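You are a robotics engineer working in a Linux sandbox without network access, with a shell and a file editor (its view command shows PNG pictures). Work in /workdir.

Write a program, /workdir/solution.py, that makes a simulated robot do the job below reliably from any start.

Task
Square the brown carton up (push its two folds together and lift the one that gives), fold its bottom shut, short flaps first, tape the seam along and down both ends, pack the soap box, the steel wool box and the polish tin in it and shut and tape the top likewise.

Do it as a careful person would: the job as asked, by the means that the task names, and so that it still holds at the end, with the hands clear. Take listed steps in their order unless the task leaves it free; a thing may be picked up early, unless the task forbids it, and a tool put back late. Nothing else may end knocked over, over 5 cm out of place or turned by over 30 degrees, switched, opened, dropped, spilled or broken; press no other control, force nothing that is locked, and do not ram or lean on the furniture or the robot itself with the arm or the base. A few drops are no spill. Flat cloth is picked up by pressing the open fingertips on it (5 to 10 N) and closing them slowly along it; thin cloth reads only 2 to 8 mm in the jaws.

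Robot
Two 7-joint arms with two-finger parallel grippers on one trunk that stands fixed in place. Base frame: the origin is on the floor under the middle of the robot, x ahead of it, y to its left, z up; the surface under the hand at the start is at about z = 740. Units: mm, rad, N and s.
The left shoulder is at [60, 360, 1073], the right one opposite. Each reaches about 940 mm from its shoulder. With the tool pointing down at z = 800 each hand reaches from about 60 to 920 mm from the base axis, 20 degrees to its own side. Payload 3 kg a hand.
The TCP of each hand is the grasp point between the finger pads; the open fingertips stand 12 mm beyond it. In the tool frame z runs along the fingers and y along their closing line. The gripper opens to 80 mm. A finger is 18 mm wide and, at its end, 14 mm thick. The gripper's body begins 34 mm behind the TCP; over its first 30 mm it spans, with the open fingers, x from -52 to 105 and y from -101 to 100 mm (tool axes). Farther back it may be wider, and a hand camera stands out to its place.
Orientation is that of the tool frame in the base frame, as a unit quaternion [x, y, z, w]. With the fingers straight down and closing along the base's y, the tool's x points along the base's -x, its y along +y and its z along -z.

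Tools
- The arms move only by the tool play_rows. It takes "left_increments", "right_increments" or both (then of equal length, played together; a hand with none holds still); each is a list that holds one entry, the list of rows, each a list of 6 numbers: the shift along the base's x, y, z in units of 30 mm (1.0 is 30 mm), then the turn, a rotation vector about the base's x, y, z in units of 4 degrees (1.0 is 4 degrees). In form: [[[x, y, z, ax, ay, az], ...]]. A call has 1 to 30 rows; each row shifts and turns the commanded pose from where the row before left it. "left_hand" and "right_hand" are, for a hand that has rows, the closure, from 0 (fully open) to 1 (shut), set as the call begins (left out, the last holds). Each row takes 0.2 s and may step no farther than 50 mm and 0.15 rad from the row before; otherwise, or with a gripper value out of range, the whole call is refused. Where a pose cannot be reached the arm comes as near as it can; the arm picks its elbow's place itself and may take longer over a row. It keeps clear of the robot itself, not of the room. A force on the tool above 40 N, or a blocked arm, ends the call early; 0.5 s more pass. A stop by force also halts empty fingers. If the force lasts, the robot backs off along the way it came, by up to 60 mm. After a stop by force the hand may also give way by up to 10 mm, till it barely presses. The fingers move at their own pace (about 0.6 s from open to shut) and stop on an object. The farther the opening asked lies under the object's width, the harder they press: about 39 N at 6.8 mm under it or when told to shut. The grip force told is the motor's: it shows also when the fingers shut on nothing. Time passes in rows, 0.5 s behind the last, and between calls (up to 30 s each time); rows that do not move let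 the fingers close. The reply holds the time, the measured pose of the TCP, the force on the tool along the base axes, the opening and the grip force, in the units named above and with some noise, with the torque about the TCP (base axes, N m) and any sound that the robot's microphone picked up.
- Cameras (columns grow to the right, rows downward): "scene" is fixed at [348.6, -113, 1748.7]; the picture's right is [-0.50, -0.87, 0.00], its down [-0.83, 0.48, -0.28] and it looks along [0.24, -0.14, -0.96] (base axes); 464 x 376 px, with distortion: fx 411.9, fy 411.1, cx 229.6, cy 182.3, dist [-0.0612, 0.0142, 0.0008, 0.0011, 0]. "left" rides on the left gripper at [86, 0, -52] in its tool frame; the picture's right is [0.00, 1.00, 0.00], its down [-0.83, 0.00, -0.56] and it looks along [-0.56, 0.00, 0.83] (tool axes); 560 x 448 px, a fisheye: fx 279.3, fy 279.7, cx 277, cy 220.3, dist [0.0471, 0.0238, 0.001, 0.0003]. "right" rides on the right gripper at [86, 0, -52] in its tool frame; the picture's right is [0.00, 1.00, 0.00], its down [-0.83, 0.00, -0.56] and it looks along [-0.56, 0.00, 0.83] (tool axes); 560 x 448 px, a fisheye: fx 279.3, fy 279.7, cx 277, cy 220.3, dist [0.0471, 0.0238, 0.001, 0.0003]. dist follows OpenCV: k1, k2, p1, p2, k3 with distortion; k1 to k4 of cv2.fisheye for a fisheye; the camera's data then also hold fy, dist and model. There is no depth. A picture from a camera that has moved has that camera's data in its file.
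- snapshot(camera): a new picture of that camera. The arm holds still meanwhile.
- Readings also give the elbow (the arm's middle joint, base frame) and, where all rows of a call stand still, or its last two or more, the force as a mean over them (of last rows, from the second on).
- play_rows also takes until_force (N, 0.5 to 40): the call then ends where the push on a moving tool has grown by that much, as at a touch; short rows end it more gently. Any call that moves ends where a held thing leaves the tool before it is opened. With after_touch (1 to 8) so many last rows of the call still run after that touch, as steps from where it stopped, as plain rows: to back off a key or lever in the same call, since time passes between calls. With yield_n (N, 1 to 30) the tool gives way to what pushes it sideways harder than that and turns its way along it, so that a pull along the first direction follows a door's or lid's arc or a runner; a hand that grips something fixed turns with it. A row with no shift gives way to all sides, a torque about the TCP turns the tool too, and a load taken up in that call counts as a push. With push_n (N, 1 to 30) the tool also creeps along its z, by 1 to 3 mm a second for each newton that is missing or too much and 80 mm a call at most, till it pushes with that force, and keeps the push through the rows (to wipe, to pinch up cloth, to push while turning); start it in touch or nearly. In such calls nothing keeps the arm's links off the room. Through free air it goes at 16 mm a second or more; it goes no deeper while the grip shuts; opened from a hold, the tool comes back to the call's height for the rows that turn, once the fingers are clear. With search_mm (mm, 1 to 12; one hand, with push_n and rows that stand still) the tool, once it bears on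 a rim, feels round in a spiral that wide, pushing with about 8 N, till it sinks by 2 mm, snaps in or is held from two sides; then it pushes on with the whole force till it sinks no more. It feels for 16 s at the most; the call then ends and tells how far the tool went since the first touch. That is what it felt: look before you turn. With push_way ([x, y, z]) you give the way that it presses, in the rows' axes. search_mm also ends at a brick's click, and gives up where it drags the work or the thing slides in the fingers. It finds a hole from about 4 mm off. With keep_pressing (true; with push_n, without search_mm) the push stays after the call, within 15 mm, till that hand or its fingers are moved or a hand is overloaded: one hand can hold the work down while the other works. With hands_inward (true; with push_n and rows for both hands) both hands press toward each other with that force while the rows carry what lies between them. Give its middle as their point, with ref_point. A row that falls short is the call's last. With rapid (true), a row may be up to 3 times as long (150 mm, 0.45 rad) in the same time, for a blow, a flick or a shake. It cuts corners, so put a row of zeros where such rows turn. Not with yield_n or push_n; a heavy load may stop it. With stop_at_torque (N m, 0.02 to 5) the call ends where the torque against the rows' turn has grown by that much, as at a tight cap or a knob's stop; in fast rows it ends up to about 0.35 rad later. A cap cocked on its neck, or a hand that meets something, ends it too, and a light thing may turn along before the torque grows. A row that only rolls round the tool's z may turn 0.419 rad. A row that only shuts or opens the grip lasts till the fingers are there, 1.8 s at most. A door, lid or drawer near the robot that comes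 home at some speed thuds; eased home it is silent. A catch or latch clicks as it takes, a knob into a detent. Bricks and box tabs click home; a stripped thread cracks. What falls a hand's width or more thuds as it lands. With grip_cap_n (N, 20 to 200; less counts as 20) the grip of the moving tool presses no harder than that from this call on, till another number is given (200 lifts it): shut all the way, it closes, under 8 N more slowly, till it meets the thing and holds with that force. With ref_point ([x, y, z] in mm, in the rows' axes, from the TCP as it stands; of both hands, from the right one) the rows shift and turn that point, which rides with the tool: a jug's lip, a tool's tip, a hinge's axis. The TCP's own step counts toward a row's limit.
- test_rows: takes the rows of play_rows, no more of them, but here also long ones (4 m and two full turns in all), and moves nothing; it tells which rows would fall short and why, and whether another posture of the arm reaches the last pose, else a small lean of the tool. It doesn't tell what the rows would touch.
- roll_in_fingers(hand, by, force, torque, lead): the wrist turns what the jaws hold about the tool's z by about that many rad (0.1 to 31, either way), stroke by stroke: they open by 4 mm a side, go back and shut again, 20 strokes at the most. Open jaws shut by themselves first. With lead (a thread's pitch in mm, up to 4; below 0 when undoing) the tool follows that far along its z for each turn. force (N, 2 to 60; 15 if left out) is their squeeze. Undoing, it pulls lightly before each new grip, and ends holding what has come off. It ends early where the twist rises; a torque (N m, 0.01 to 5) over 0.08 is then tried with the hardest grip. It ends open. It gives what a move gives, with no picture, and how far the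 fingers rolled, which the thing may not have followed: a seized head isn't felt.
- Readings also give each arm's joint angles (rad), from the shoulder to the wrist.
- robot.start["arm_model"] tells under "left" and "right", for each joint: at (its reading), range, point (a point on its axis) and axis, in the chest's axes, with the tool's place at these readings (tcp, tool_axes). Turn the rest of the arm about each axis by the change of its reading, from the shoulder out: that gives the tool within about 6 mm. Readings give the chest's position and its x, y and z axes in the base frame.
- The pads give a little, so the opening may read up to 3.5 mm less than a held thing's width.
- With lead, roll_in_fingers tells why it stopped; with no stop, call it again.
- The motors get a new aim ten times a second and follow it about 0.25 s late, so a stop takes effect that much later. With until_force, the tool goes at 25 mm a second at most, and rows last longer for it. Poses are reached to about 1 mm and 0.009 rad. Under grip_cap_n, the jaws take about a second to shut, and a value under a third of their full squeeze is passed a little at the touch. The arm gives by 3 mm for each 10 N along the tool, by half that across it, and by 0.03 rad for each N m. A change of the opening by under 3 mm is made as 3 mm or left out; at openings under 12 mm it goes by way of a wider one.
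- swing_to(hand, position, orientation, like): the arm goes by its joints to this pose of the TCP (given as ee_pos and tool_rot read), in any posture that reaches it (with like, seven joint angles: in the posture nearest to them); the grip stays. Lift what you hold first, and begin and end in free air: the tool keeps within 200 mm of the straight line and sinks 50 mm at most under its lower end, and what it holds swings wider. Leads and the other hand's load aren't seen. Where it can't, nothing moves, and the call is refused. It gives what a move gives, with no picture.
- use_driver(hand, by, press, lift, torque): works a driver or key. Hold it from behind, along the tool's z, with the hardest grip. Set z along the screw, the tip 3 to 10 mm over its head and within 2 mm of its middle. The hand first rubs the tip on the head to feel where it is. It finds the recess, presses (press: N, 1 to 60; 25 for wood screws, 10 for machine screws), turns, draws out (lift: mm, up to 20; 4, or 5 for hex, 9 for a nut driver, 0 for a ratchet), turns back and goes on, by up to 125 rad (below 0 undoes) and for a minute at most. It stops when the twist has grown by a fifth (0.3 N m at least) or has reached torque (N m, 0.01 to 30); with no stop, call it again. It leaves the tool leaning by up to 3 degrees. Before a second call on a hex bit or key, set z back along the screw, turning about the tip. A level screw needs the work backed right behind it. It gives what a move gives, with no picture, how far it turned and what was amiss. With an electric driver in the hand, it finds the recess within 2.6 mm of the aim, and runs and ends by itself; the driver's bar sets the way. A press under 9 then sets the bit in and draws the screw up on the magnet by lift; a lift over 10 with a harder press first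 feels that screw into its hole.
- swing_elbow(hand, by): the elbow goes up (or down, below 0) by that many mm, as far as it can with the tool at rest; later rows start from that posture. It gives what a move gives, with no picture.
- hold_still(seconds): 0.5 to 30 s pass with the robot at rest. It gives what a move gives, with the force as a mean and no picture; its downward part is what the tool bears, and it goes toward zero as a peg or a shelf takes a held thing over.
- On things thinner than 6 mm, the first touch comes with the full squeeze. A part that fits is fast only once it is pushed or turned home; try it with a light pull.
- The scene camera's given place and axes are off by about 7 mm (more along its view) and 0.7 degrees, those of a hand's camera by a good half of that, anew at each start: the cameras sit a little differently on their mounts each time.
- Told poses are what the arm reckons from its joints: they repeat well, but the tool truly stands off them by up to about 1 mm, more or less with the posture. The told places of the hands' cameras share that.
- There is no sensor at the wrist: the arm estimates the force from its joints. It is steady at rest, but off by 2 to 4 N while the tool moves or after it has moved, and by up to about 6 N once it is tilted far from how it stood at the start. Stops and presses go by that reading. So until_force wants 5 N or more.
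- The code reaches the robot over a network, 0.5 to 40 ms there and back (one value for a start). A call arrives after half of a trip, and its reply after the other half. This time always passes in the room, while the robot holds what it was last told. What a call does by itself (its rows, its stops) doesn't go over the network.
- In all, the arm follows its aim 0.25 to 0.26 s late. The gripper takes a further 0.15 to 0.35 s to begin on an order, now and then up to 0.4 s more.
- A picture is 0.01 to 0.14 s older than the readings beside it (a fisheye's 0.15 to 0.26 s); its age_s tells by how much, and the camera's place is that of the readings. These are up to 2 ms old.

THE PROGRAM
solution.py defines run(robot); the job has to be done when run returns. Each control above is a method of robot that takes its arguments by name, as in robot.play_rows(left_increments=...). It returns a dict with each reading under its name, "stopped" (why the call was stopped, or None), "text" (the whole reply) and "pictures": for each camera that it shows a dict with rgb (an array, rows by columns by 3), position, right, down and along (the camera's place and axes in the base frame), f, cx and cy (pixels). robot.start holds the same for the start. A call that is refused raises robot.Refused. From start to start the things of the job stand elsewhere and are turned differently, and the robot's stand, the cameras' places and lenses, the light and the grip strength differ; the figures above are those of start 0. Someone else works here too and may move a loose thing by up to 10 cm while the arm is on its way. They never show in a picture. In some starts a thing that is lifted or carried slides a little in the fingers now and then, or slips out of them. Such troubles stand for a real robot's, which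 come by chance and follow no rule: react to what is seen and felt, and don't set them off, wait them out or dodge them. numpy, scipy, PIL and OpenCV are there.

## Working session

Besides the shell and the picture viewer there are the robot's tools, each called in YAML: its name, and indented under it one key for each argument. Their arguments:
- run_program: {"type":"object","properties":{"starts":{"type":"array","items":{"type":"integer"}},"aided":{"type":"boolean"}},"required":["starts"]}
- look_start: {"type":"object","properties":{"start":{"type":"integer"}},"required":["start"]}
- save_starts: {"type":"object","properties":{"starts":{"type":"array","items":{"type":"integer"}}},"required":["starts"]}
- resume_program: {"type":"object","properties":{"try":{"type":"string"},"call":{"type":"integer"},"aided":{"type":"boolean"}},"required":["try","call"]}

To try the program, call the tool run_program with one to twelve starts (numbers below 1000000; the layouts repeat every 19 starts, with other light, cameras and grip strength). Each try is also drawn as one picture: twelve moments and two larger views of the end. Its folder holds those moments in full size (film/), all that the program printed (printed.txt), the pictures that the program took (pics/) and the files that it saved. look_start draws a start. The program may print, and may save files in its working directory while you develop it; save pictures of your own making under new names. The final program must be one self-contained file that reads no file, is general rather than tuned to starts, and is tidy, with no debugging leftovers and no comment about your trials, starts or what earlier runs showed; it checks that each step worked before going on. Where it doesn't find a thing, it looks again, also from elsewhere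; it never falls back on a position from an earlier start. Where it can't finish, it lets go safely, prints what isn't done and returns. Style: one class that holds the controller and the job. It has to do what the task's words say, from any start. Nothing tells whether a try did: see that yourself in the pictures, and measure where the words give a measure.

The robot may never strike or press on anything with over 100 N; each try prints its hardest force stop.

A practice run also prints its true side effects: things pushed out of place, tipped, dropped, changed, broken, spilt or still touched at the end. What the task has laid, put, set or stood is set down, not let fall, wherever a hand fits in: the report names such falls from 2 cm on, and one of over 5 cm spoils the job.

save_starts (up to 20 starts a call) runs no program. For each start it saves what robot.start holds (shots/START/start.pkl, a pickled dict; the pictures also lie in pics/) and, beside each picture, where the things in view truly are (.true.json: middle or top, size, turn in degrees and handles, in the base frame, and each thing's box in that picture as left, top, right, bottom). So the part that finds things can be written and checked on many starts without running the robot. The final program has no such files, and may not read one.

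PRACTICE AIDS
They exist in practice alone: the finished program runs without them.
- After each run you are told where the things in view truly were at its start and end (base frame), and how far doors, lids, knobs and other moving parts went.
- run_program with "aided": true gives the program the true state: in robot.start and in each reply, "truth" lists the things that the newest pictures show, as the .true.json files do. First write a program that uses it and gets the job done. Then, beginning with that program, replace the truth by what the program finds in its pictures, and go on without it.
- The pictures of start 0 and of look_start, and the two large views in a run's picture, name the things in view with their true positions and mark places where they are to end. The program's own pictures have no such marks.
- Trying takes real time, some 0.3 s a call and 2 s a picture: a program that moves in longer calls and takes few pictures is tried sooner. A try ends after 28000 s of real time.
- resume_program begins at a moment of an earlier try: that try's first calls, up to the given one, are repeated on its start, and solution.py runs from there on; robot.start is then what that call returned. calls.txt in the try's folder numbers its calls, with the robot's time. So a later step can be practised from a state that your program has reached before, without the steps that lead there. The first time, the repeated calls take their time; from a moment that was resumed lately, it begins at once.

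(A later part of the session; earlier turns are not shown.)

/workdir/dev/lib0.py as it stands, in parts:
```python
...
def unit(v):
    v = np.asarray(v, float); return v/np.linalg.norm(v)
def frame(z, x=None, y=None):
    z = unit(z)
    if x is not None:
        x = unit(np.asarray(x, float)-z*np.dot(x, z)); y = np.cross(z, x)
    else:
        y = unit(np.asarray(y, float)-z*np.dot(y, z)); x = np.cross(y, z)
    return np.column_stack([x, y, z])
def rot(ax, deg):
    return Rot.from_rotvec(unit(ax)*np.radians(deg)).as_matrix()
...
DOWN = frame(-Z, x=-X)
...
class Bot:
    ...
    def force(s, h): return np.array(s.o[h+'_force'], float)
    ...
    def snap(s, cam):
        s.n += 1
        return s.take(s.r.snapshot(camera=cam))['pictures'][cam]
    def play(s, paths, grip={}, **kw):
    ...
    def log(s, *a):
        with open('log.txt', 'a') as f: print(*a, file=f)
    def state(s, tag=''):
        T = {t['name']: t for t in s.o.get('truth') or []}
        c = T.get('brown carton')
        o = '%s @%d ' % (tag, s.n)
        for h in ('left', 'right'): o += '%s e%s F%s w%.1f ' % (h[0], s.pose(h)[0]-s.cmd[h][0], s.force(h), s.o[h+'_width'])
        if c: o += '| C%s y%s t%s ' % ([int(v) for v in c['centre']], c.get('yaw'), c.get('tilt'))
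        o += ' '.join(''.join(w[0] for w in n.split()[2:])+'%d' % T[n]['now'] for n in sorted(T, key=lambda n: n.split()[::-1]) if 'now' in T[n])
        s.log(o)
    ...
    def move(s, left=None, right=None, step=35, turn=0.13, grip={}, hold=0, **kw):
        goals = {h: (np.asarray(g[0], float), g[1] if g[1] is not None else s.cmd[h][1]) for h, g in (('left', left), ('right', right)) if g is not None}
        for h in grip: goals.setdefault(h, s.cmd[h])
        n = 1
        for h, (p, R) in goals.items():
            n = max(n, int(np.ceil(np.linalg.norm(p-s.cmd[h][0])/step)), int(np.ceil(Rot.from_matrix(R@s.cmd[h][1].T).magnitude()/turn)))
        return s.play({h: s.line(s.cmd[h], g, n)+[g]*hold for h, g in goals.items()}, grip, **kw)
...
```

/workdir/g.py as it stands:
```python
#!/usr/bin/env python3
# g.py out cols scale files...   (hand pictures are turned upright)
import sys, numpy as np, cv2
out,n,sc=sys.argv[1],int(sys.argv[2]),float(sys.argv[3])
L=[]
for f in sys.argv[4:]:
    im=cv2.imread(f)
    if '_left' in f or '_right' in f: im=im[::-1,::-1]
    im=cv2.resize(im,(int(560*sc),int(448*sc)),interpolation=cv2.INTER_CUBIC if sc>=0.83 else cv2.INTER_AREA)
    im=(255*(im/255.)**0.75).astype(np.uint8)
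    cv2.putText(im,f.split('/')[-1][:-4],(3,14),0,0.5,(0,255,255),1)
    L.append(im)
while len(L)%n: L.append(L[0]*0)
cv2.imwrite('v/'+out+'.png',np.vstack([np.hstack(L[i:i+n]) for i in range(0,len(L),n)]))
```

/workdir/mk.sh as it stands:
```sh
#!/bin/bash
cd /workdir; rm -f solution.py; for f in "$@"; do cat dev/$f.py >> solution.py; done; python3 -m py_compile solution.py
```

```bash
cd /workdir; ./lg
```

```text
above @1 l e[0. -0.4 -0. ] F[-2.2 -2. 0.7] w80.0 r e[0.9 -0.4 -0.4] F[0. -1.4 0.4] w80.0 | C[481, -190, 866] y-90.0 t90 bbf0 fbf0 lbf0 rbf0 btf1 ftf0 ltf0 rtf0 bw90 lw89 rw89
beside @2 l e[-0.4 -0.8 -0.3] F[-2.8 -0.7 -0.4] w80.0 r e[0.9 -0.1 -0.7] F[-0.7 -2.6 0.1] w80.0 | C[481, -190, 866] y-90.0 t90 bbf0 fbf0 lbf0 rbf0 btf1 ftf0 ltf0 rtf0 bw90 lw89 rw89
arc45 t96 @3 l e[0.4 0.6 -0.2] F[-2.4 4.8 -0.3] w79.4 r e[1. -2. 0.4] F[0.3 -7. 3.1] w79.4 | C[481, -189, 866] y-90.0 t90 bbf0 fbf0 lbf44 rbf42 btf1 ftf0 ltf0 rtf0 bw90 lw89 rw89
arc90 t98 @4 l e[0.7 -0.9 2.2] F[-0.8 -1.6 4.8] w80.0 r e[1. 0.2 1.6] F[-2. -1.5 5.9] w80.0 | C[482, -189, 866] y-90.0 t90 bbf0 fbf0 lbf86 rbf87 btf0 ftf0 ltf0 rtf0 bw90 lw89 rw89
arc130 t100 @5 l e[-0.3 -2.6 1.4] F[-1.3 -4.9 2.9] w80.0 r e[0.7 1.6 0.8] F[0.4 1.7 4.2] w80.0 | C[481, -189, 866] y-90.0 t90 bbf0 fbf0 lbf126 rbf127 btf0 ftf1 ltf0 rtf0 bw90 lw89 rw89
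arc137 t101 @6 l e[-0.3 -2.5 1.1] F[-1.3 -5.4 2.5] w80.0 r e[0.8 1.6 0.4] F[-0.4 3.5 3.5] w80.0 | C[481, -189, 866] y-90.0 t90 bbf0 fbf0 lbf133 rbf134 btf0 ftf1 ltf0 rtf0 bw90 lw89 rw89
arc55 t104 @7 l e[0.5 -0.5 0. ] F[-1.8 -2.3 -0.7] w80.0 r e[0.9 -0.7 -0.3] F[-0.6 -2.3 0. ] w80.0 | C[481, -189, 866] y-90.0 t90 bbf0 fbf0 lbf70 rbf71 btf0 ftf1 ltf0 rtf0 bw91 lw89 rw89
arc137 t107 @8 l e[-0.1 -2. 0.5] F[-0.9 -6.4 2. ] w80.0 r e[0.7 0.6 0.2] F[-1.4 1.9 4.4] w80.0 | C[480, -189, 866] y-90.0 t90 bbf0 fbf0 lbf134 rbf136 btf0 ftf1 ltf0 rtf0 bw91 lw88 rw88
held4 @9 l e[-0.1 -1.8 0.4] F[-1. -6.3 1.7] w80.0 r e[0.7 0.6 0.2] F[-1.6 1.8 4.3] w80.0 | C[480, -189, 866] y-90.0 t90 bbf0 fbf0 lbf135 rbf136 btf0 ftf1 ltf0 rtf0 bw91 lw88 rw88
arc55 t114 @10 l e[0.6 -0.9 0.3] F[-1.1 -2.5 -0.3] w80.0 r e[0.4 -0.2 -0.5] F[0.3 -1.4 -0.2] w80.0 | C[481, -189, 866] y-90.0 t90 bbf0 fbf0 lbf80 rbf80 btf0 ftf0 ltf0 rtf0 bw91 lw88 rw88
arc55 t116 @11 l e[0.2 -0.7 0.1] F[-1.2 -1.8 -0.4] w80.0 r e[0.3 0. -0.6] F[0.5 -1.4 -0.2] w80.0 | C[481, -189, 866] y-90.0 t90 bbf0 fbf0 lbf80 rbf80 btf0 ftf0 ltf0 rtf0 bw91 lw88 rw88
arc55 t122 @12 l e[0.2 -0.7 0.1] F[-1.1 -1.8 -0.3] w80.0 r e[0.3 0. -0.6] F[0.4 -1.5 0. ] w80.0 | C[481, -189, 866] y-90.0 t90 bbf0 fbf0 lbf80 rbf80 btf0 ftf0 ltf0 rtf0 bw91 lw88 rw88
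arc137 t124 @13 l e[0.1 -1.3 0. ] F[-1.3 -5.4 2.5] w80.0 r e[0.8 0.3 0.1] F[0.2 1.2 3.1] w80.0 | C[480, -188, 866] y-90.0 t90 bbf0 fbf0 lbf135 rbf137 btf0 ftf0 ltf0 rtf0 bw91 lw88 rw88
held10 @15 l e[0.1 -1.2 0. ] F[-1.5 -5.5 2.4] w80.0 r e[0.7 0.2 0. ] F[-0.1 0.8 3.1] w80.0 | C[480, -188, 866] y-90.0 t90 bbf0 fbf0 lbf135 rbf137 btf0 ftf0 ltf0 rtf0 bw91 lw88 rw88
arc55 t138 @16 l e[0.2 -0.6 -0.2] F[-2.6 -2.3 -1.6] w80.0 r e[0.4 0.1 -0.3] F[0.1 -2.1 0.4] w80.0 | C[480, -188, 866] y-90.0 t90 bbf0 fbf0 lbf82 rbf83 btf0 ftf0 ltf0 rtf0 bw91 lw88 rw88
arc55 t140 @17 l e[0.2 -0.5 -0.2] F[-2.6 -2.4 -1.4] w80.0 r e[0.4 0. -0.2] F[-0.1 -2.2 0.4] w80.0 | C[480, -188, 866] y-90.0 t90 bbf0 fbf0 lbf82 rbf83 btf0 ftf0 ltf0 rtf0 bw91 lw88 rw88
arc55 t145 @18 l e[0.2 -0.5 -0.2] F[-2.3 -2.4 -1.1] w80.0 r e[0.4 0.1 -0.2] F[0. -2.1 0.4] w80.0 | C[480, -188, 866] y-90.0 t90 bbf0 fbf0 lbf82 rbf83 btf0 ftf0 ltf0 rtf0 bw91 lw88 rw88
arc137 t148 @19 l e[-0.5 -1.4 0.9] F[-0.8 -3.5 3.2] w80.0 r e[0.5 0.5 -0.1] F[-0.2 2.7 3.1] w80.0 | C[480, -189, 866] y-89.0 t90 bbf0 fbf0 lbf134 rbf136 btf0 ftf1 ltf0 rtf0 bw91 lw88 rw88
held25 @24 l e[-0.4 -1.2 0.6] F[-0.7 -4. 3. ] w80.0 r e[0.6 0.4 -0.1] F[-0.1 2.4 3.2] w80.0 | C[480, -189, 866] y-89.0 t90 bbf0 fbf0 lbf135 rbf136 btf0 ftf0 ltf0 rtf0 bw91 lw88 rw88
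arc55 t178 @25 l e[-0.3 -0.2 -0.2] F[-1.3 -1.2 -0.9] w80.0 r e[1.2 -0.6 -0.1] F[-0.8 -2. -0.1] w80.0 | C[480, -189, 866] y-89.0 t90 bbf0 fbf0 lbf82 rbf83 btf0 ftf0 ltf0 rtf0 bw91 lw88 rw88
arc55 t180 @26 l e[-0.3 -0.3 -0.2] F[-1.5 -1.2 -0.7] w80.0 r e[1.1 -0.3 -0.2] F[-0.8 -2.1 0.2] w80.0 | C[480, -189, 866] y-89.0 t90 bbf0 fbf0 lbf82 rbf83 btf0 ftf0 ltf0 rtf0 bw91 lw88 rw88
arc55 t186 @27 l e[-0.3 -0.3 -0.2] F[-1.5 -1.1 -0.9] w80.0 r e[1.1 -0.3 -0.2] F[-0.9 -2.1 0.1] w80.0 | C[480, -189, 866] y-89.0 t90 bbf0 fbf0 lbf82 rbf83 btf0 ftf0 ltf0 rtf0 bw91 lw88 rw88
above @28 l e[0.1 -0.6 -0.1] F[-1.4 -0.7 -1. ] w80.0 r e[0.2 -0.3 -0.2] F[-0.3 -2.1 0.9] w80.0 | C[480, -189, 866] y-89.0 t90 bbf0 fbf0 lbf82 rbf83 btf0 ftf0 ltf0 rtf0 bw91 lw88 rw88
78 187.4 s play_rows
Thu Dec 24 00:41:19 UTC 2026
```

```bash
cd /workdir && cat > dev/e1.py <<'EOF'
def run(robot):
    b = Bot(robot)
    P=np.array([557,-189,0.])
    R0=frame(-Z,x=-Y); p0=np.array([480,-189,975.])
    b.move(left=(b.cmd['left'][0]+[0,40,60],None),right=(b.cmd['right'][0]+[0,-90,40],None),grip={'left':40})
    b.move(left=(p0+50*Z,R0),hold=1); b.move(left=(p0,R0),step=15,hold=1)
    b.move(grip={'left':0},hold=4)
    b.move(left=(p0+12*Z,R0),step=8,hold=1)
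    Q=np.array([570,-170,0.])
    b.play({'left':[(P+(Q-P)*t+rot(Z,-70*t)@(p0-P)+Z*14,rot(Z,-70*t)@R0) for t in np.linspace(0,1,15)[1:]]})
    b.move(left=(b.cmd['left'][0]-14*Z,None),step=5,hold=1); b.move(grip={'left':40},hold=4); b.state('set')
    b.move(left=(b.cmd['left'][0]+50*Z,None),step=15)
    c=b.truth['brown carton']; s=-rot(Z,c['yaw'])@X; nn=np.cross(Z,s); P=np.array(c['centre'])-77*nn; P[2]=0
    b.log(P,s*100)
    def pose(n, ang, r, beta=40, off=0, ds=0):
        be=np.radians(beta); t=np.radians(ang)
        R=frame(n*np.cos(be)-Z*np.sin(be), x=-Z)
        e=n*np.sin(t)+Z*np.cos(t); m=-n*np.cos(t)+Z*np.sin(t)
        c=P-n*77+917*Z+e*r+m*(1.75+off+9*abs(R[:,0]@m))+ds*s
        return c-12*R[:,2], R
    def both(ang,r,off=0,s=0): return {h:pose(n,ang,r,40,off,s) for h,n in (('left',-nn),('right',nn))}
    rr=lambda t: np.interp(t,[0,90],[60,45])
    def arc(t0,t1,off=-1):
        Q=[both(t,rr(t),off) for t in np.linspace(t0,t1,int(abs(t1-t0)/5)+2)[1:]]
        o=b.play({h:[p[h] for p in Q]+[Q[-1][h]]*2 for h in Q[0]}); b.state('arc%d'%t1); assert not o['stopped']
    b.move(**both(0,120,50),grip={'left':60,'right':60},hold=1)
    b.move(**both(0,60,20)); b.move(**both(0,60,3),hold=2); b.state('beside')
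    T=[0,15,20,25,30,35,40,50,75,90]
    for a,c in zip(T,T[1:]): arc(a,c)
    arc(89,90,-3); b.snap('scene')
EOF
./mk.sh lib0 e1
```

```text
(no output)
```

resume_program:
  try: "015_start9"
  call: 78
  aided: true

```text
start 9: the program ran to its end; ended at 225 s after 23 calls; force stops 0; side effects: stock box back bottom is still touched; stock box front bottom is still touched; picture: runs/016_start9/film.png
truly, at the start (base frame, mm): brown carton middle [593.0, -142.0, 742.0], turned -113.0 degrees; soap box middle [680.0, 79.0, 757.0], turned -169.0 degrees; brown carton inside top [552.0, -124.0, 818.0], turned -113.0 degrees; steel wool box middle [537.0, 79.0, 760.0], turned 134.0 degrees; polish tin middle [403.0, -63.0, 756.0], turned -105.0 degrees; brown carton back bottom flap middle [452.0, -245.0, 751.0], turned to 0.0 degrees (shut 90.0, open 0.0); brown carton back wall middle [534.0, -280.0, 751.0], turned to 178.0 degrees (shut 90.0, open 0.0); orange cloth middle [763.0, 230.0, 766.0], its own corners [[837.0, 193.0, 743.0], [753.0, 278.0, 743.0], [665.0, 285.0, 743.0], [762.0, 106.0, 743.0]], 28% lying open; brown carton back top flap middle [616.0, -315.0, 751.0], turned to 0.0 degrees (shut 90.0, open 0.0); brown carton front bottom flap middle [512.0, -107.0, 742.0], turned to 0.0 degrees (shut 90.0, open 0.0); brown carton left bottom flap middle [529.0, -76.0, 748.0], turned to 0.0 degrees (shut 90.0, open 0.0); red tape gun middle [574.0, -536.0, 769.0], turned 10.0 degrees; brown carton left wall middle [607.0, -110.0, 748.0], turned to 2.0 degrees (shut 90.0, open 0.0); brown carton front top flap middle [675.0, -177.0, 742.0], turned to 0.0 degrees (shut 90.0, open 0.0); brown carton left top flap middle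 [685.0, -143.0, 748.0], turned to 0.0 degrees (shut 90.0, open 0.0)
truly, at the end (base frame, mm): brown carton middle [543.0, -99.0, 866.0], turned -161.0 degrees; soap box middle [686.0, 87.0, 757.0], turned -168.0 degrees; brown carton inside top [568.0, -171.0, 911.0], turned -161.0 degrees; steel wool box middle [536.0, 79.0, 760.0], turned 134.0 degrees; polish tin middle [403.0, -63.0, 756.0], turned -105.0 degrees; brown carton front bottom flap middle [555.0, -135.0, 917.0], turned to 90.3 degrees (shut 90.0, open 0.0); brown carton back bottom flap middle [581.0, -208.0, 917.0], turned to 90.3 degrees (shut 90.0, open 0.0); brown carton back wall middle [593.0, -244.0, 866.0], turned to 90.1 degrees (shut 90.0, open 0.0); brown carton left bottom flap middle [638.0, -147.0, 913.0], turned to 90.0 degrees (shut 90.0, open 0.0); brown carton right bottom flap middle [498.0, -196.0, 913.0], turned to 90.0 degrees (shut 90.0, open 0.0); brown carton left wall middle [674.0, -135.0, 866.0], turned to 89.9 degrees (shut 90.0, open 0.0); brown carton right wall middle [462.0, -208.0, 866.0], turned to 89.9 degrees (shut 90.0, open 0.0); brown carton front top flap middle [543.0, -99.0, 778.0], turned to 0.7 degrees (shut 90.0, open 0.0); brown carton back top flap middle [593.0, -244.0, 778.0], turned to 0.5 degrees (shut 90.0, open 0.0); brown carton left top flap middle [674.0, -135.0, 781.0], turned to -0.0 degrees (shut 90.0, open 0.0); brown carton right top flap middle [462.0, -208.0, 781.0], turned to -0.0 degrees (shut 90.0, open 0.0)
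truly, parts that move: brown carton back bottom flap turns from 90 (shut) to 0 (open) degrees: 0 at the start, 0 to 90.3 on the way, 90.3 at the end; brown carton back wall turns from 90 (shut) to 0 (open) degrees: 178 at the start, 90.1 to 178 on the way, 90.1 at the end; brown carton back top flap turns from 90 (shut) to 0 (open) degrees: 0 at the start, 0 to 1.1 on the way, 0.5 at the end; brown carton front bottom flap turns from 90 (shut) to 0 (open) degrees: 0 at the start, -2.1 to 90.3 on the way, 90.3 at the end; brown carton left bottom flap turns from 90 (shut) to 0 (open) degrees: 0 at the start, 0 to 135.6 on the way, 90 at the end; brown carton left wall turns from 90 (shut) to 0 (open) degrees: 2 at the start, 2 to 89.9 on the way, 89.9 at the end; brown carton front top flap turns from 90 (shut) to 0 (open) degrees: 0 at the start, 0 to 1.1 on the way, 0.7 at the end; brown carton left top flap turns from 90 (shut) to 0 (open) degrees: 0 at the start, 0 to 0 on the way, -0 at the end
```

```bash
cd /workdir; ./lg
```

```text
set @8 l e[0.2 -0.1 -0.5] F[0. 0.9 2.5] w40.2 r e[0.7 0.4 -0.2] F[2.3 -1.9 0.4] w80.0 | C[544, -97, 866] y-160.0 t90 bbf0 fbf0 lbf82 rbf83 btf0 ftf0 ltf0 rtf0 bw92 lw87 rw87
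[570.3 -169.4 0. ] [94. 34.2 0. ]
beside @12 l e[-0.4 -0.5 -0.9] F[-3.2 -2.5 -0.2] w60.2 r e[1.4 0.5 -0.1] F[1.4 -3.3 -1.4] w60.0 | C[544, -97, 866] y-160.0 t90 bbf0 fbf0 lbf82 rbf83 btf0 ftf0 ltf0 rtf0 bw92 lw87 rw87
arc15 @13 l e[-1. 0.3 0.1] F[-7.5 3.5 3.2] w60.5 r e[2.4 -1.7 0.9] F[3.9 -6.3 4.1] w60.5 | C[544, -99, 866] y-161.0 t90 bbf14 fbf14 lbf82 rbf83 btf0 ftf0 ltf0 rtf0 bw91 lw88 rw88
arc20 @14 l e[-1.4 -0. 0.7] F[-7.8 2.9 3.7] w60.6 r e[2.7 -1.7 1.1] F[3.6 -7. 3.9] w60.5 | C[543, -99, 866] y-161.0 t90 bbf20 fbf18 lbf82 rbf83 btf1 ftf0 ltf0 rtf0 bw90 lw89 rw89
arc25 @15 l e[-1.3 -0.5 1.4] F[-9.8 1.8 5. ] w61.0 r e[2.9 -1.5 1.9] F[6.4 -5.8 4.9] w60.6 | C[543, -99, 866] y-161.0 t90 bbf25 fbf23 lbf83 rbf83 btf1 ftf0 ltf0 rtf0 bw90 lw89 rw89
arc30 @16 l e[-1.7 0.3 2.4] F[-9.3 2.7 6.4] w60.8 r e[3.6 -2.6 3.5] F[6.3 -6.6 8.2] w60.5 | C[543, -99, 866] y-161.0 t90 bbf27 fbf28 lbf83 rbf84 btf0 ftf0 ltf0 rtf0 bw90 lw89 rw89
arc35 @17 l e[-1.3 -0.5 1.9] F[-6.9 0.6 4.9] w60.6 r e[3. -1.2 3.1] F[5.1 -4.8 7.2] w60.5 | C[543, -99, 866] y-161.0 t90 bbf34 fbf34 lbf85 rbf85 btf0 ftf0 ltf0 rtf0 bw90 lw89 rw89
arc40 @18 l e[-1.4 -0.8 2.4] F[-5.3 -0.1 5.5] w60.5 r e[2.2 -0.5 2.8] F[3.1 -4.2 8.6] w60.5 | C[543, -99, 866] y-161.0 t90 bbf39 fbf38 lbf85 rbf85 btf0 ftf0 ltf0 rtf0 bw90 lw89 rw89
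arc50 @19 l e[-0.7 -1.7 3.5] F[-5.1 -0.7 9.1] w60.5 r e[1.9 0.5 3.7] F[1.5 -4. 10.2] w60.3 | C[543, -99, 866] y-161.0 t90 bbf48 fbf48 lbf86 rbf86 btf0 ftf0 ltf0 rtf0 bw90 lw89 rw89
arc75 @20 l e[-0. -2.7 3.3] F[-1.6 -4.1 8.6] w60.2 r e[1.4 2.3 3.2] F[-0.2 1. 7.9] w60.0 | C[543, -99, 866] y-161.0 t90 bbf73 fbf72 lbf88 rbf88 btf0 ftf0 ltf0 rtf0 bw90 lw89 rw89
arc90 @21 l e[-0.2 -2.4 2.3] F[-3.5 -3.8 7.5] w60.2 r e[0.7 1.9 2.3] F[-1. 0.3 6. ] w60.0 | C[543, -99, 866] y-161.0 t90 bbf88 fbf88 lbf89 rbf89 btf0 ftf0 ltf0 rtf0 bw90 lw89 rw89
arc90 @22 l e[-0.1 -2.5 2.8] F[-4. -3.2 9.1] w60.2 r e[0.8 1.4 3. ] F[-3. 0.1 8.4] w60.0 | C[543, -99, 866] y-161.0 t90 bbf90 fbf90 lbf90 rbf90 btf0 ftf0 ltf0 rtf0 bw90 lw89 rw89
101 225.5 s snapshot
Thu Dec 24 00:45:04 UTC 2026
```

```bash
cd /workdir
cat > dev/e1.py <<'EOF'
def run(robot):
    b = Bot(robot)
    s=rot(Z,19)@X; n=np.cross(Z,s); P=np.array([568,-171.5,918.75])
    for h in ('left','right'): b.cmd[h]=(b.cmd[h][0]-3*Z,b.cmd[h][1])
    b.move(left=(b.cmd['left'][0]-35*s,None),right=(b.cmd['right'][0]+30*s-8*n,None),step=8,hold=1,grip={'left':40}); b.state('slide')
    d=unit(s-n); RH=frame(d*np.cos(np.radians(40))-Z*np.sin(np.radians(40)),x=-Z)
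    H=lambda dz:(P-70*s+dz*Z-RH@[9,0,12],RH)
    b.move(left=H(-2),right=b.cmd['right'],step=6,hold=1); b.state('hold')
    b.move(left=H(-5),right=b.cmd['right'],step=6,hold=1); b.state('press')
    b.move(left=b.cmd['left'],right=(b.cmd['right'][0]-100*n+60*Z,None),step=15,hold=2); b.state('right off')
    G=np.array([574,-536,769.]); M=rot(Z,10); RG=M@DOWN; pg=G+M@[-38,-17,0]
    b.move(left=b.cmd['left'],right=(pg+[0,60,220],RG),grip={'right':50})
    b.move(left=b.cmd['left'],right=(pg+[0,0,60],RG),hold=1)
    b.move(left=b.cmd['left'],right=(pg,RG),step=12,hold=2); b.state('at gun')
    b.move(left=b.cmd['left'],grip={'right':0},hold=6); b.state('grip')
    b.snap('right')
    b.move(left=b.cmd['left'],right=(pg+100*Z,RG),step=20)
    ROL=np.array([-179.5,-33.5,1])
    def gun(d,z,al):
        a=np.radians(al); R=frame(n,x=-s*np.cos(a)+Z*np.sin(a))
        return P+s*d+Z*z-R@ROL,R
    F=np.array([s,n,Z])
    def st(t):
        p,M=b.pose('right'); p=p+M@ROL-P; c=b.truth['brown carton']
        b.log(t,'@',b.n,'rol',F@p,'F',F@b.force('right'),'M%.2f'%(n@b.o['right_moment']),'w',b.o['right_width'],'LF',F@b.force('left'),c['centre'],c['yaw'],c['tilt'],[b.truth['brown carton %s bottom flap'%k]['now'] for k in ('front','back')])
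    def go(d,z,al,step=6):
        o=b.move(left=b.cmd['left'],right=gun(d,z,al),step=step,hold=2,turn=0.08); st('go %.0f %.0f %s'%(d,z,al)); assert not o['stopped']
    b.move(left=b.cmd['left'],right=([560,-380,1150],None))
    b.move(left=b.cmd['left'],right=gun(145,50,88),hold=1); st('above')
    E=113.5+12
    go(E+12,-55,88,15); go(E-4,-55,88); go(E-4,-2,88)
    go(E-7,5,92,3); go(E-15,9,95,3); go(60,9,95); go(10,9,95)
    R2=frame(-n*np.cos(np.radians(40))-Z*np.sin(np.radians(40)),x=-Z)
    H=lambda dz:(P+10*s+48*n+dz*Z-R2@[9,0,12],R2)
    b.move(left=(b.cmd['left'][0]+20*n+20*Z,None),right=b.cmd['right'],step=8,hold=1); st('left off')
    b.move(left=H(20),right=b.cmd['right'],grip={'left':70},step=15); b.snap('left')
    b.move(left=H(-6),right=b.cmd['right'],step=8,hold=2); st('left on')
    go(-50,9,95); go(-108,9,85); go(-E+8,8,70,3); go(-E+4,3,55,3); go(-E+3,-4,42,3); go(-E+4,-30,42); go(-E+4,-60,42)
    b.snap('scene'); b.snap('right')
    for al in (48,52,56,60,64,68):
        a=np.radians(al); pr=max(0,-11.5*np.cos(a)+24.5*np.sin(a)-12)
        go(-E+4-pr*0.4,-60,al)
    b.snap('right')
    go(-E-10,-60,60); go(-E-40,-60,60)
    b.snap('right'); b.snap('scene')
EOF
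./mk.sh lib0 e1
```

```text
(no output)
```

resume_program:
  try: "016_start9"
  call: 101
  aided: true

```text
start 9: the program ran to its end; ended at 309 s after 43 calls; force stops 0; side effects: stock box right is still touched; tape gun is still touched; picture: runs/017_start9/film.png
truly, at the start (base frame, mm): brown carton middle [593.0, -142.0, 742.0], turned -113.0 degrees; soap box middle [680.0, 79.0, 757.0], turned -169.0 degrees; brown carton inside top [552.0, -124.0, 818.0], turned -113.0 degrees; steel wool box middle [537.0, 79.0, 760.0], turned 134.0 degrees; polish tin middle [403.0, -63.0, 756.0], turned -105.0 degrees; brown carton back bottom flap middle [452.0, -245.0, 751.0], turned to 0.0 degrees (shut 90.0, open 0.0); brown carton back wall middle [534.0, -280.0, 751.0], turned to 178.0 degrees (shut 90.0, open 0.0); orange cloth middle [763.0, 230.0, 766.0], its own corners [[837.0, 193.0, 743.0], [753.0, 278.0, 743.0], [665.0, 285.0, 743.0], [762.0, 106.0, 743.0]], 28% lying open; brown carton back top flap middle [616.0, -315.0, 751.0], turned to 0.0 degrees (shut 90.0, open 0.0); brown carton front bottom flap middle [512.0, -107.0, 742.0], turned to 0.0 degrees (shut 90.0, open 0.0); brown carton left bottom flap middle [529.0, -76.0, 748.0], turned to 0.0 degrees (shut 90.0, open 0.0); red tape gun middle [574.0, -536.0, 769.0], turned 10.0 degrees; brown carton left wall middle [607.0, -110.0, 748.0], turned to 2.0 degrees (shut 90.0, open 0.0); brown carton front top flap middle [675.0, -177.0, 742.0], turned to 0.0 degrees (shut 90.0, open 0.0); brown carton left top flap middle [685.0, -143.0, 748.0], turned to 0.0 degrees (shut 90.0, open 0.0)
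truly, at the end (base frame, mm): brown carton middle [229.0, -233.0, 846.0], turned -147.0 degrees; soap box middle [686.0, 87.0, 757.0], turned -168.0 degrees; brown carton inside top [256.0, -298.0, 900.0], turned -147.0 degrees; steel wool box middle [536.0, 79.0, 760.0], turned 134.0 degrees; polish tin middle [403.0, -63.0, 756.0], turned -105.0 degrees; red tape gun middle [391.0, -232.0, 996.0], turned 20.0 degrees; brown carton left bottom flap middle [313.0, -260.0, 918.0], turned to 89.7 degrees (shut 90.0, open 0.0); brown carton left wall middle [358.0, -241.0, 882.0], turned to 88.1 degrees (shut 90.0, open 0.0); brown carton back bottom flap middle [270.0, -333.0, 910.0], turned to 89.6 degrees (shut 90.0, open 0.0); brown carton front bottom flap middle [235.0, -265.0, 900.0], turned to 89.6 degrees (shut 90.0, open 0.0); brown carton back wall middle [303.0, -366.0, 867.0], turned to 91.9 degrees (shut 90.0, open 0.0); brown carton left top flap middle [381.0, -241.0, 800.0], turned to 0.0 degrees (shut 90.0, open 0.0); brown carton right bottom flap middle [194.0, -339.0, 885.0], turned to 89.7 degrees (shut 90.0, open 0.0); brown carton back top flap middle [327.0, -367.0, 781.0], turned to -1.1 degrees (shut 90.0, open 0.0); brown carton front top flap middle [254.0, -233.0, 761.0], turned to 1.0 degrees (shut 90.0, open 0.0); brown carton right wall middle [175.0, -358.0, 831.0], turned to 88.1 degrees (shut 90.0, open 0.0)
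truly, parts that move: brown carton back bottom flap turns from 90 (shut) to 0 (open) degrees: 0 at the start, 0 to 90.3 on the way, 89.6 at the end; brown carton back wall turns from 90 (shut) to 0 (open) degrees: 178 at the start, 87.6 to 178 on the way, 91.9 at the end; brown carton back top flap turns from 90 (shut) to 0 (open) degrees: 0 at the start, -1.8 to 2.5 on the way, -1.1 at the end; brown carton front bottom flap turns from 90 (shut) to 0 (open) degrees: 0 at the start, -2.1 to 90.3 on the way, 89.6 at the end; brown carton left bottom flap turns from 90 (shut) to 0 (open) degrees: 0 at the start, 0 to 90 on the way, 89.7 at the end; brown carton left wall turns from 90 (shut) to 0 (open) degrees: 2 at the start, 2 to 92.4 on the way, 88.1 at the end; brown carton front top flap turns from 90 (shut) to 0 (open) degrees: 0 at the start, -1.8 to 1 on the way, 1 at the end; brown carton left top flap turns from 90 (shut) to 0 (open) degrees: 0 at the start, 0 to 0 on the way, 0 at the end
```

```bash
cd /workdir; ./lg | cut -c1-170; ./g.py a 4 0.7 $(ls runs/017_start9/pics/*.png | tail -n 8)
```

```text
slide @1 l e[1.2 1.3 3.1] F[-0.2 -2.2 5.4] w40.3 r e[-0.3 -0.1 2.8] F[-2.5 -2.7 8.5] w60.2 | C[544, -102, 866] y-160.0 t90 bbf90 fbf90 lbf90 rbf90 ftf0 ltf0 rtf0 bw87 lw9
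hold @2 l e[-0.3 1.7 1.9] F[-3.3 1.6 6.1] w40.3 r e[0.2 -0.5 2.9] F[-0.8 -1. 8.6] w60.0 | C[545, -103, 866] y-160.0 t90 bbf90 fbf90 lbf90 rbf90 ftf-1 ltf0 rtf0 bw87 lw92 
press @3 l e[-0.1 1.3 4.7] F[-5. 2.5 12.2] w40.2 r e[0.3 -0.8 2.9] F[-0.4 -1.7 8.3] w60.0 | C[545, -103, 866] y-160.0 t90 bbf90 fbf90 lbf90 rbf90 ftf-1 ltf0 rtf0 bw87 lw9
right off @4 l e[0.3 1. 4.6] F[-4.4 1.5 11.9] w40.2 r e[0.2 -1.1 -0.2] F[-0.1 -1.2 -0.7] w60.0 | C[545, -104, 866] y-160.0 t90 bbf90 fbf90 lbf90 rbf90 ftf-1 ltf0 rtf0 bw8
at gun @7 l e[0.4 1.1 4.6] F[-4.7 1.3 12.1] w40.2 r e[-0.4 -1.4 -0.7] F[-1.7 -2.5 1.9] w49.9 | C[545, -104, 866] y-160.0 t90 bbf90 fbf90 lbf90 rbf90 ftf-1 ltf0 rtf0 bw87 
grip @8 l e[0.4 1.1 4.6] F[-4.4 1.2 12. ] w40.2 r e[0.1 -1.6 -0.4] F[-3.1 -2.3 1.3] w22.1 | C[545, -104, 866] y-160.0 t90 bbf90 fbf90 lbf90 rbf90 ftf-1 ltf0 rtf0 bw87 lw9
 note@12: the right upper arm leant on something, up to 17 N
above @ 12 rol [144.7 -0.5 50.3] F [0.3 -1.9 -5.1] M-0.01 w 21.9 LF [-3.8 2.4 13. ] [545.0, -103.0, 866.0] -160.0 90 [90.3, 90.3]
 note@13: the right upper arm leant on something, up to 13 N
go 138 -55 88 @ 13 rol [136.3 -0.8 -54.8] F [0.4 -2.2 -4.7] M-0.05 w 21.9 LF [-5.6 1. 16.4] [545.0, -103.0, 866.0] -160.0 90 [90.3, 90.3]
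 note@14: the right upper arm leant on something, up to 7 N
go 122 -55 88 @ 14 rol [127.2 -0.6 -54.4] F [4.9 -2.2 -5.8] M-0.99 w 22.2 LF [-4.9 1.4 14. ] [545.0, -104.0, 866.0] -160.0 90 [90.3, 90.3]
 note@15: heard: rip, rip
go 122 -2 88 @ 15 rol [125.7 -1.9 -1.8] F [4.6 -3. -4.9] M-0.84 w 22.2 LF [-5.5 0.8 14.2] [545.0, -104.0, 867.0] -160.0 90 [90.3, 90.3]
 note@16: heard: rip
go 118 5 92 @ 16 rol [121.4 -1.3 6.2] F [4.8 -1. -1.7] M-0.64 w 22.2 LF [-4.8 0.7 13.7] [545.0, -104.0, 866.0] -160.0 90 [90.3, 90.3]
go 110 9 95 @ 17 rol [116.4 -2.1 10.1] F [5.2 -2.1 -3.3] M-0.99 w 22.7 LF [-5.1 0.8 13.9] [545.0, -104.0, 866.0] -160.0 90 [90.3, 90.3]
go 60 9 95 @ 18 rol [70.3 -0.9 12.8] F [9.1 -1.9 3.3] M-1.62 w 28.2 LF [-5. 0.6 13.8] [545.0, -104.0, 866.0] -160.0 90 [90.3, 90.3]
go 10 9 95 @ 19 rol [23.5 -0.7 11. ] F [9.4 -2.2 4.2] M-2.07 w 34.2 LF [-7.1 1.1 13.3] [543.0, -105.0, 866.0] -160.0 90 [90.3, 90.3]
 note@20: heard: snap
left off @ 20 rol [8.1 -0.7 9.4] F [0.3 -2.3 -5.2] M-0.04 w 21.9 LF [-2.7 0.5 1.8] [236.0, -245.0, 843.0] -139.0 77 [90.0, 89.9]
left on @ 23 rol [8. -1. 9.7] F [0.4 -2.2 -7.2] M0.09 w 21.9 LF [-3.4 -0.7 0.2] [236.0, -244.0, 843.0] -140.0 77 [89.9, 89.9]
go -50 9 95 @ 24 rol [-52.5 -0.8 9.7] F [-0.1 -3.4 -3.6] M-0.05 w 21.9 LF [-3.5 -0.7 0.1] [236.0, -244.0, 843.0] -140.0 77 [89.9, 89.9]
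go -108 9 85 @ 25 rol [-108.5 -0.3 9.8] F [2.1 -2.9 -4.3] M0.16 w 21.9 LF [-3.2 -0.3 -0.3] [236.0, -243.0, 843.0] -140.0 77 [89.9, 89.9]
go -118 8 70 @ 26 rol [-118.8 0.1 9.5] F [0.8 -4.9 -5.6] M0.10 w 21.9 LF [-4.4 -1.2 -0.5] [236.0, -242.0, 843.0] -141.0 78 [89.8, 89.8]
go -122 3 55 @ 27 rol [-123.5 -1. 4.8] F [0.2 -0.8 -3.8] M0.08 w 21.9 LF [-4.8 -0.5 0. ] [236.0, -241.0, 843.0] -142.0 78 [89.8, 89.8]
go -122 -4 42 @ 28 rol [-124.1 0.8 -2.7] F [2.2 -2.6 -3.3] M0.27 w 21.9 LF [-3.9 -0.2 -0.4] [235.0, -240.0, 843.0] -142.0 78 [89.8, 89.8]
go -122 -30 42 @ 29 rol [-122.7 0.9 -28.7] F [0.9 -2.2 -3.5] M0.19 w 21.9 LF [-3.6 -0.2 -0.7] [235.0, -240.0, 843.0] -142.0 78 [89.7, 89.7]
go -122 -60 42 @ 30 rol [-124.3 -3.2 -58.1] F [2.2 -1.4 8.6] M0.82 w 21.9 LF [-3.9 -0.2 -0.4] [231.0, -237.0, 848.0] -146.0 82 [89.7, 89.7]
go -122 -60 48 @ 33 rol [-122.7 1.1 -58.4] F [0.3 -3.6 -4.7] M0.16 w 21.9 LF [-3.6 -0.1 -0.2] [230.0, -236.0, 848.0] -146.0 82 [89.7, 89.7]
go -122 -60 52 @ 34 rol [-122.2 1.1 -58.2] F [-0.8 -3.2 -5. ] M0.16 w 21.9 LF [-4.1 -0.4 0.1] [230.0, -235.0, 848.0] -146.0 82 [89.7, 89.7]
go -122 -60 56 @ 35 rol [-124. 0.3 -58.7] F [-0.4 -2.5 -5.4] M0.01 w 21.9 LF [-4.1 -0.1 0.1] [230.0, -235.0, 847.0] -146.0 82 [89.7, 89.7]
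go -123 -60 60 @ 36 rol [-124.3 1.3 -58.1] F [-0.1 -4.1 -5.5] M-0.06 w 21.9 LF [-3.6 0.4 -0.3] [230.0, -235.0, 847.0] -146.0 82 [89.7, 89.7]
go -123 -60 64 @ 37 rol [-124.2 0.9 -57.9] F [-0.2 -3.9 -3.8] M0.24 w 21.9 LF [-3.5 -0.2 -0.3] [230.0, -235.0, 847.0] -146.0 82 [89.7, 89.7]
go -124 -60 68 @ 38 rol [-125.5 1.9 -58. ] F [-0.4 -3.4 -6.7] M0.14 w 21.9 LF [-3.5 -0.3 0.2] [230.0, -234.0, 847.0] -147.0 82 [89.7, 89.6]
go -136 -60 60 @ 40 rol [-137.8 1.5 -58.3] F [0.6 -2.5 -6.5] M0.19 w 21.9 LF [-3.2 -0.3 0.2] [229.0, -233.0, 846.0] -147.0 82 [89.6, 89.6]
go -166 -60 60 @ 41 rol [-167.5 1.7 -58.4] F [-0.4 -2.6 -4.5] M0.22 w 21.9 LF [-3.4 -0.4 0.5] [229.0, -233.0, 846.0] -147.0 82 [89.6, 89.6]
144 309.5 s snapshot
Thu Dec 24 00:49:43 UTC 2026
```

View /workdir/runs/017_start9/film.png

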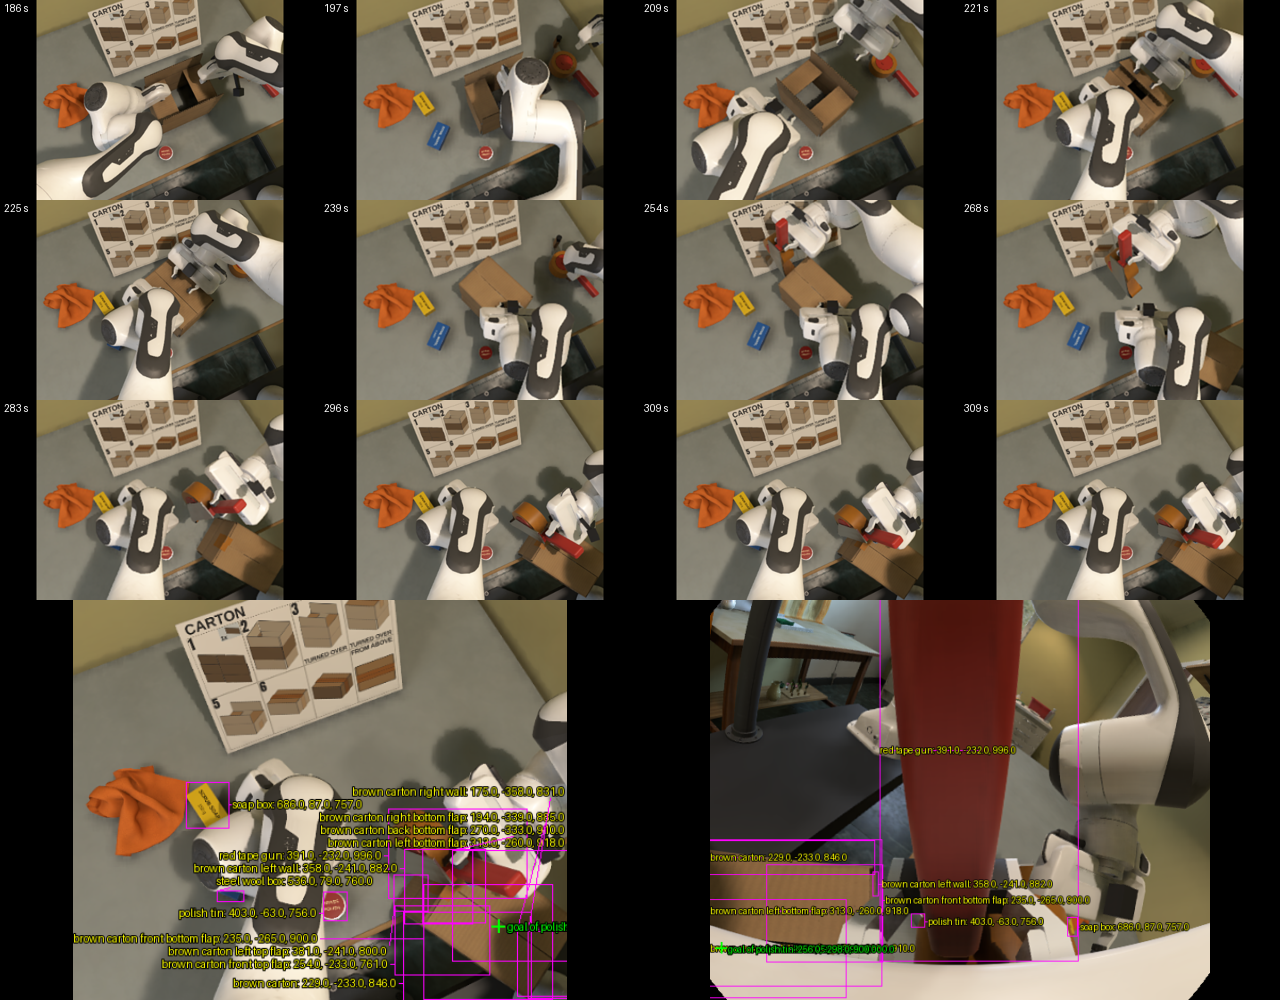

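```bash
cd /workdir
cat > dev/e1.py <<'EOF'
def run(robot):
    b = Bot(robot)
    s=rot(Z,19)@X; n=np.cross(Z,s); P=np.array([571,-175,918.75])
    b.cmd['left']=(b.cmd['left'][0]-4.6*Z,b.cmd['left'][1])
    ROL=np.array([-179.5,-33.5,1])
    def gun(d,z,al):
        a=np.radians(al); R=frame(n,x=-s*np.cos(a)+Z*np.sin(a))
        return P+s*d+Z*z-R@ROL,R
    F=np.array([s,n,Z])
    def st(t):
        p,M=b.pose('right'); p=p+M@ROL-P; c=b.truth['brown carton']
        b.log(t,'@',b.n,'rol',F@p,'F',F@b.force('right'),'M%.2f'%(n@b.o['right_moment']),'w',b.o['right_width'],'LF',F@b.force('left'),c['centre'],c['yaw'],c['tilt'],[b.truth['brown carton %s bottom flap'%k]['now'] for k in ('front','back')])
    def go(d,z,al,step=6):
        o=b.move(left=b.cmd['left'],right=gun(d,z,al),step=step,hold=2,turn=0.08); st('go %.0f %.0f %s'%(d,z,al)); assert not o['stopped'] and o['right_width']<25
        return 'snap' in o['text']
    E=113.5+12
    go(E-3,-55,86); go(E-3,-8,86); go(E-1,4,86,3); go(E-8,13,80,3); go(E-20,14,72,3); go(95,10,70); go(50,10,70)
    R2=frame(-n*np.cos(np.radians(40))-Z*np.sin(np.radians(40)),x=-Z)
    H=lambda dz:(P+10*s+48*n+dz*Z-R2@[9,0,12],R2)
    b.move(left=(b.cmd['left'][0]+20*n+20*Z,None),right=b.cmd['right'],step=8,hold=1); st('left off')
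    b.move(left=H(20),right=b.cmd['right'],grip={'left':70},step=15)
    b.move(left=H(-6),right=b.cmd['right'],step=8,hold=2); st('left on')
    go(-30,10,62,10); go(-108,10,50,10); go(-E+7,9,45,3); go(-E+1,2,42,3); go(-E+2,-8,42,3); go(-E+3,-30,42); go(-E+3,-60,42)
    b.snap('scene'); b.snap('right')
    for al in (48,52,56,60,64,68,72,76):
        a=np.radians(al); pr=max(0,-11.5*np.cos(a)+24.5*np.sin(a)-12)
        if go(-E+3-pr*0.4,-60,al): break
    b.snap('right')
    go(-E-15,-60,al); go(-E-40,-50,al); go(-E-40,60,80,15)
    b.snap('right'); b.snap('scene')
EOF
./mk.sh lib0 e1
```

```text
(no output)
```

resume_program:
  try: "017_start9"
  call: 114
  aided: true

```text
start 9: the program ran to its end; ended at 302 s after 27 calls; force stops 0; side effects: stock box front bottom is still touched; tape gun is still touched; picture: runs/018_start9/film.png
truly, at the start (base frame, mm): brown carton middle [593.0, -142.0, 742.0], turned -113.0 degrees; soap box middle [680.0, 79.0, 757.0], turned -169.0 degrees; brown carton inside top [552.0, -124.0, 818.0], turned -113.0 degrees; steel wool box middle [537.0, 79.0, 760.0], turned 134.0 degrees; polish tin middle [403.0, -63.0, 756.0], turned -105.0 degrees; brown carton back bottom flap middle [452.0, -245.0, 751.0], turned to 0.0 degrees (shut 90.0, open 0.0); brown carton back wall middle [534.0, -280.0, 751.0], turned to 178.0 degrees (shut 90.0, open 0.0); orange cloth middle [763.0, 230.0, 766.0], its own corners [[837.0, 193.0, 743.0], [753.0, 278.0, 743.0], [665.0, 285.0, 743.0], [762.0, 106.0, 743.0]], 28% lying open; brown carton back top flap middle [616.0, -315.0, 751.0], turned to 0.0 degrees (shut 90.0, open 0.0); brown carton front bottom flap middle [512.0, -107.0, 742.0],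 turned to 0.0 degrees (shut 90.0, open 0.0); brown carton left bottom flap middle [529.0, -76.0, 748.0], turned to 0.0 degrees (shut 90.0, open 0.0); red tape gun middle [574.0, -536.0, 769.0], turned 10.0 degrees; brown carton left wall middle [607.0, -110.0, 748.0], turned to 2.0 degrees (shut 90.0, open 0.0); brown carton front top flap middle [675.0, -177.0, 742.0], turned to 0.0 degrees (shut 90.0, open 0.0); brown carton left top flap middle [685.0, -143.0, 748.0], turned to 0.0 degrees (shut 90.0, open 0.0)
truly, at the end (base frame, mm): brown carton middle [546.0, -102.0, 866.0], turned -160.0 degrees; soap box middle [686.0, 87.0, 757.0], turned -168.0 degrees; brown carton inside top [572.0, -174.0, 911.0], turned -160.0 degrees; steel wool box middle [536.0, 79.0, 760.0], turned 134.0 degrees; polish tin middle [403.0, -63.0, 756.0], turned -105.0 degrees; brown carton front bottom flap middle [559.0, -138.0, 917.0], turned to 90.3 degrees (shut 90.0, open 0.0); red tape gun middle [439.0, -220.0, 1127.0], turned 22.0 degrees; brown carton left bottom flap middle [645.0, -149.0, 913.0], turned to 90.0 degrees (shut 90.0, open 0.0); brown carton back bottom flap middle [591.0, -208.0, 917.0], turned to 90.1 degrees (shut 90.0, open 0.0); brown carton right bottom flap middle [505.0, -196.0, 913.0], turned to 90.0 degrees (shut 90.0, open 0.0); brown carton left wall middle [680.0, -134.0, 866.0], turned to 92.4 degrees (shut 90.0, open 0.0); brown carton right wall middle [470.0, -211.0, 866.0], turned to 92.4 degrees (shut 90.0, open 0.0); brown carton front top flap middle [546.0, -102.0, 778.0], turned to 0.1 degrees (shut 90.0, open 0.0); brown carton right top flap middle [470.0, -211.0, 781.0], turned to -0.0 degrees (shut 90.0, open 0.0); carton leaflet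 middle [881.0, -204.0, 873.0], turned -91.0 degrees; orange cloth middle [763.0, 230.0, 766.0], its own corners [[837.0, 193.0, 743.0], [753.0, 278.0, 743.0], [665.0, 285.0, 743.0], [762.0, 106.0, 743.0]], 28% lying open
truly, parts that move: brown carton back bottom flap turns from 90 (shut) to 0 (open) degrees: 0 at the start, 0 to 90.3 on the way, 90.1 at the end; brown carton back wall turns from 90 (shut) to 0 (open) degrees: 178 at the start, 87.6 to 178 on the way, 87.6 at the end; brown carton back top flap turns from 90 (shut) to 0 (open) degrees: 0 at the start, 0 to 2.6 on the way, 0.8 at the end; brown carton front bottom flap turns from 90 (shut) to 0 (open) degrees: 0 at the start, 0 to 90.3 on the way, 90.3 at the end; brown carton left bottom flap turns from 90 (shut) to 0 (open) degrees: 0 at the start, 0 to 90 on the way, 90 at the end; brown carton left wall turns from 90 (shut) to 0 (open) degrees: 2 at the start, 2 to 92.4 on the way, 92.4 at the end; brown carton front top flap turns from 90 (shut) to 0 (open) degrees: 0 at the start, -1.8 to 0.7 on the way, 0.1 at the end; brown carton left top flap turns from 90 (shut) to 0 (open) degrees: 0 at the start, 0 to 0 on the way, 0 at the end
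```

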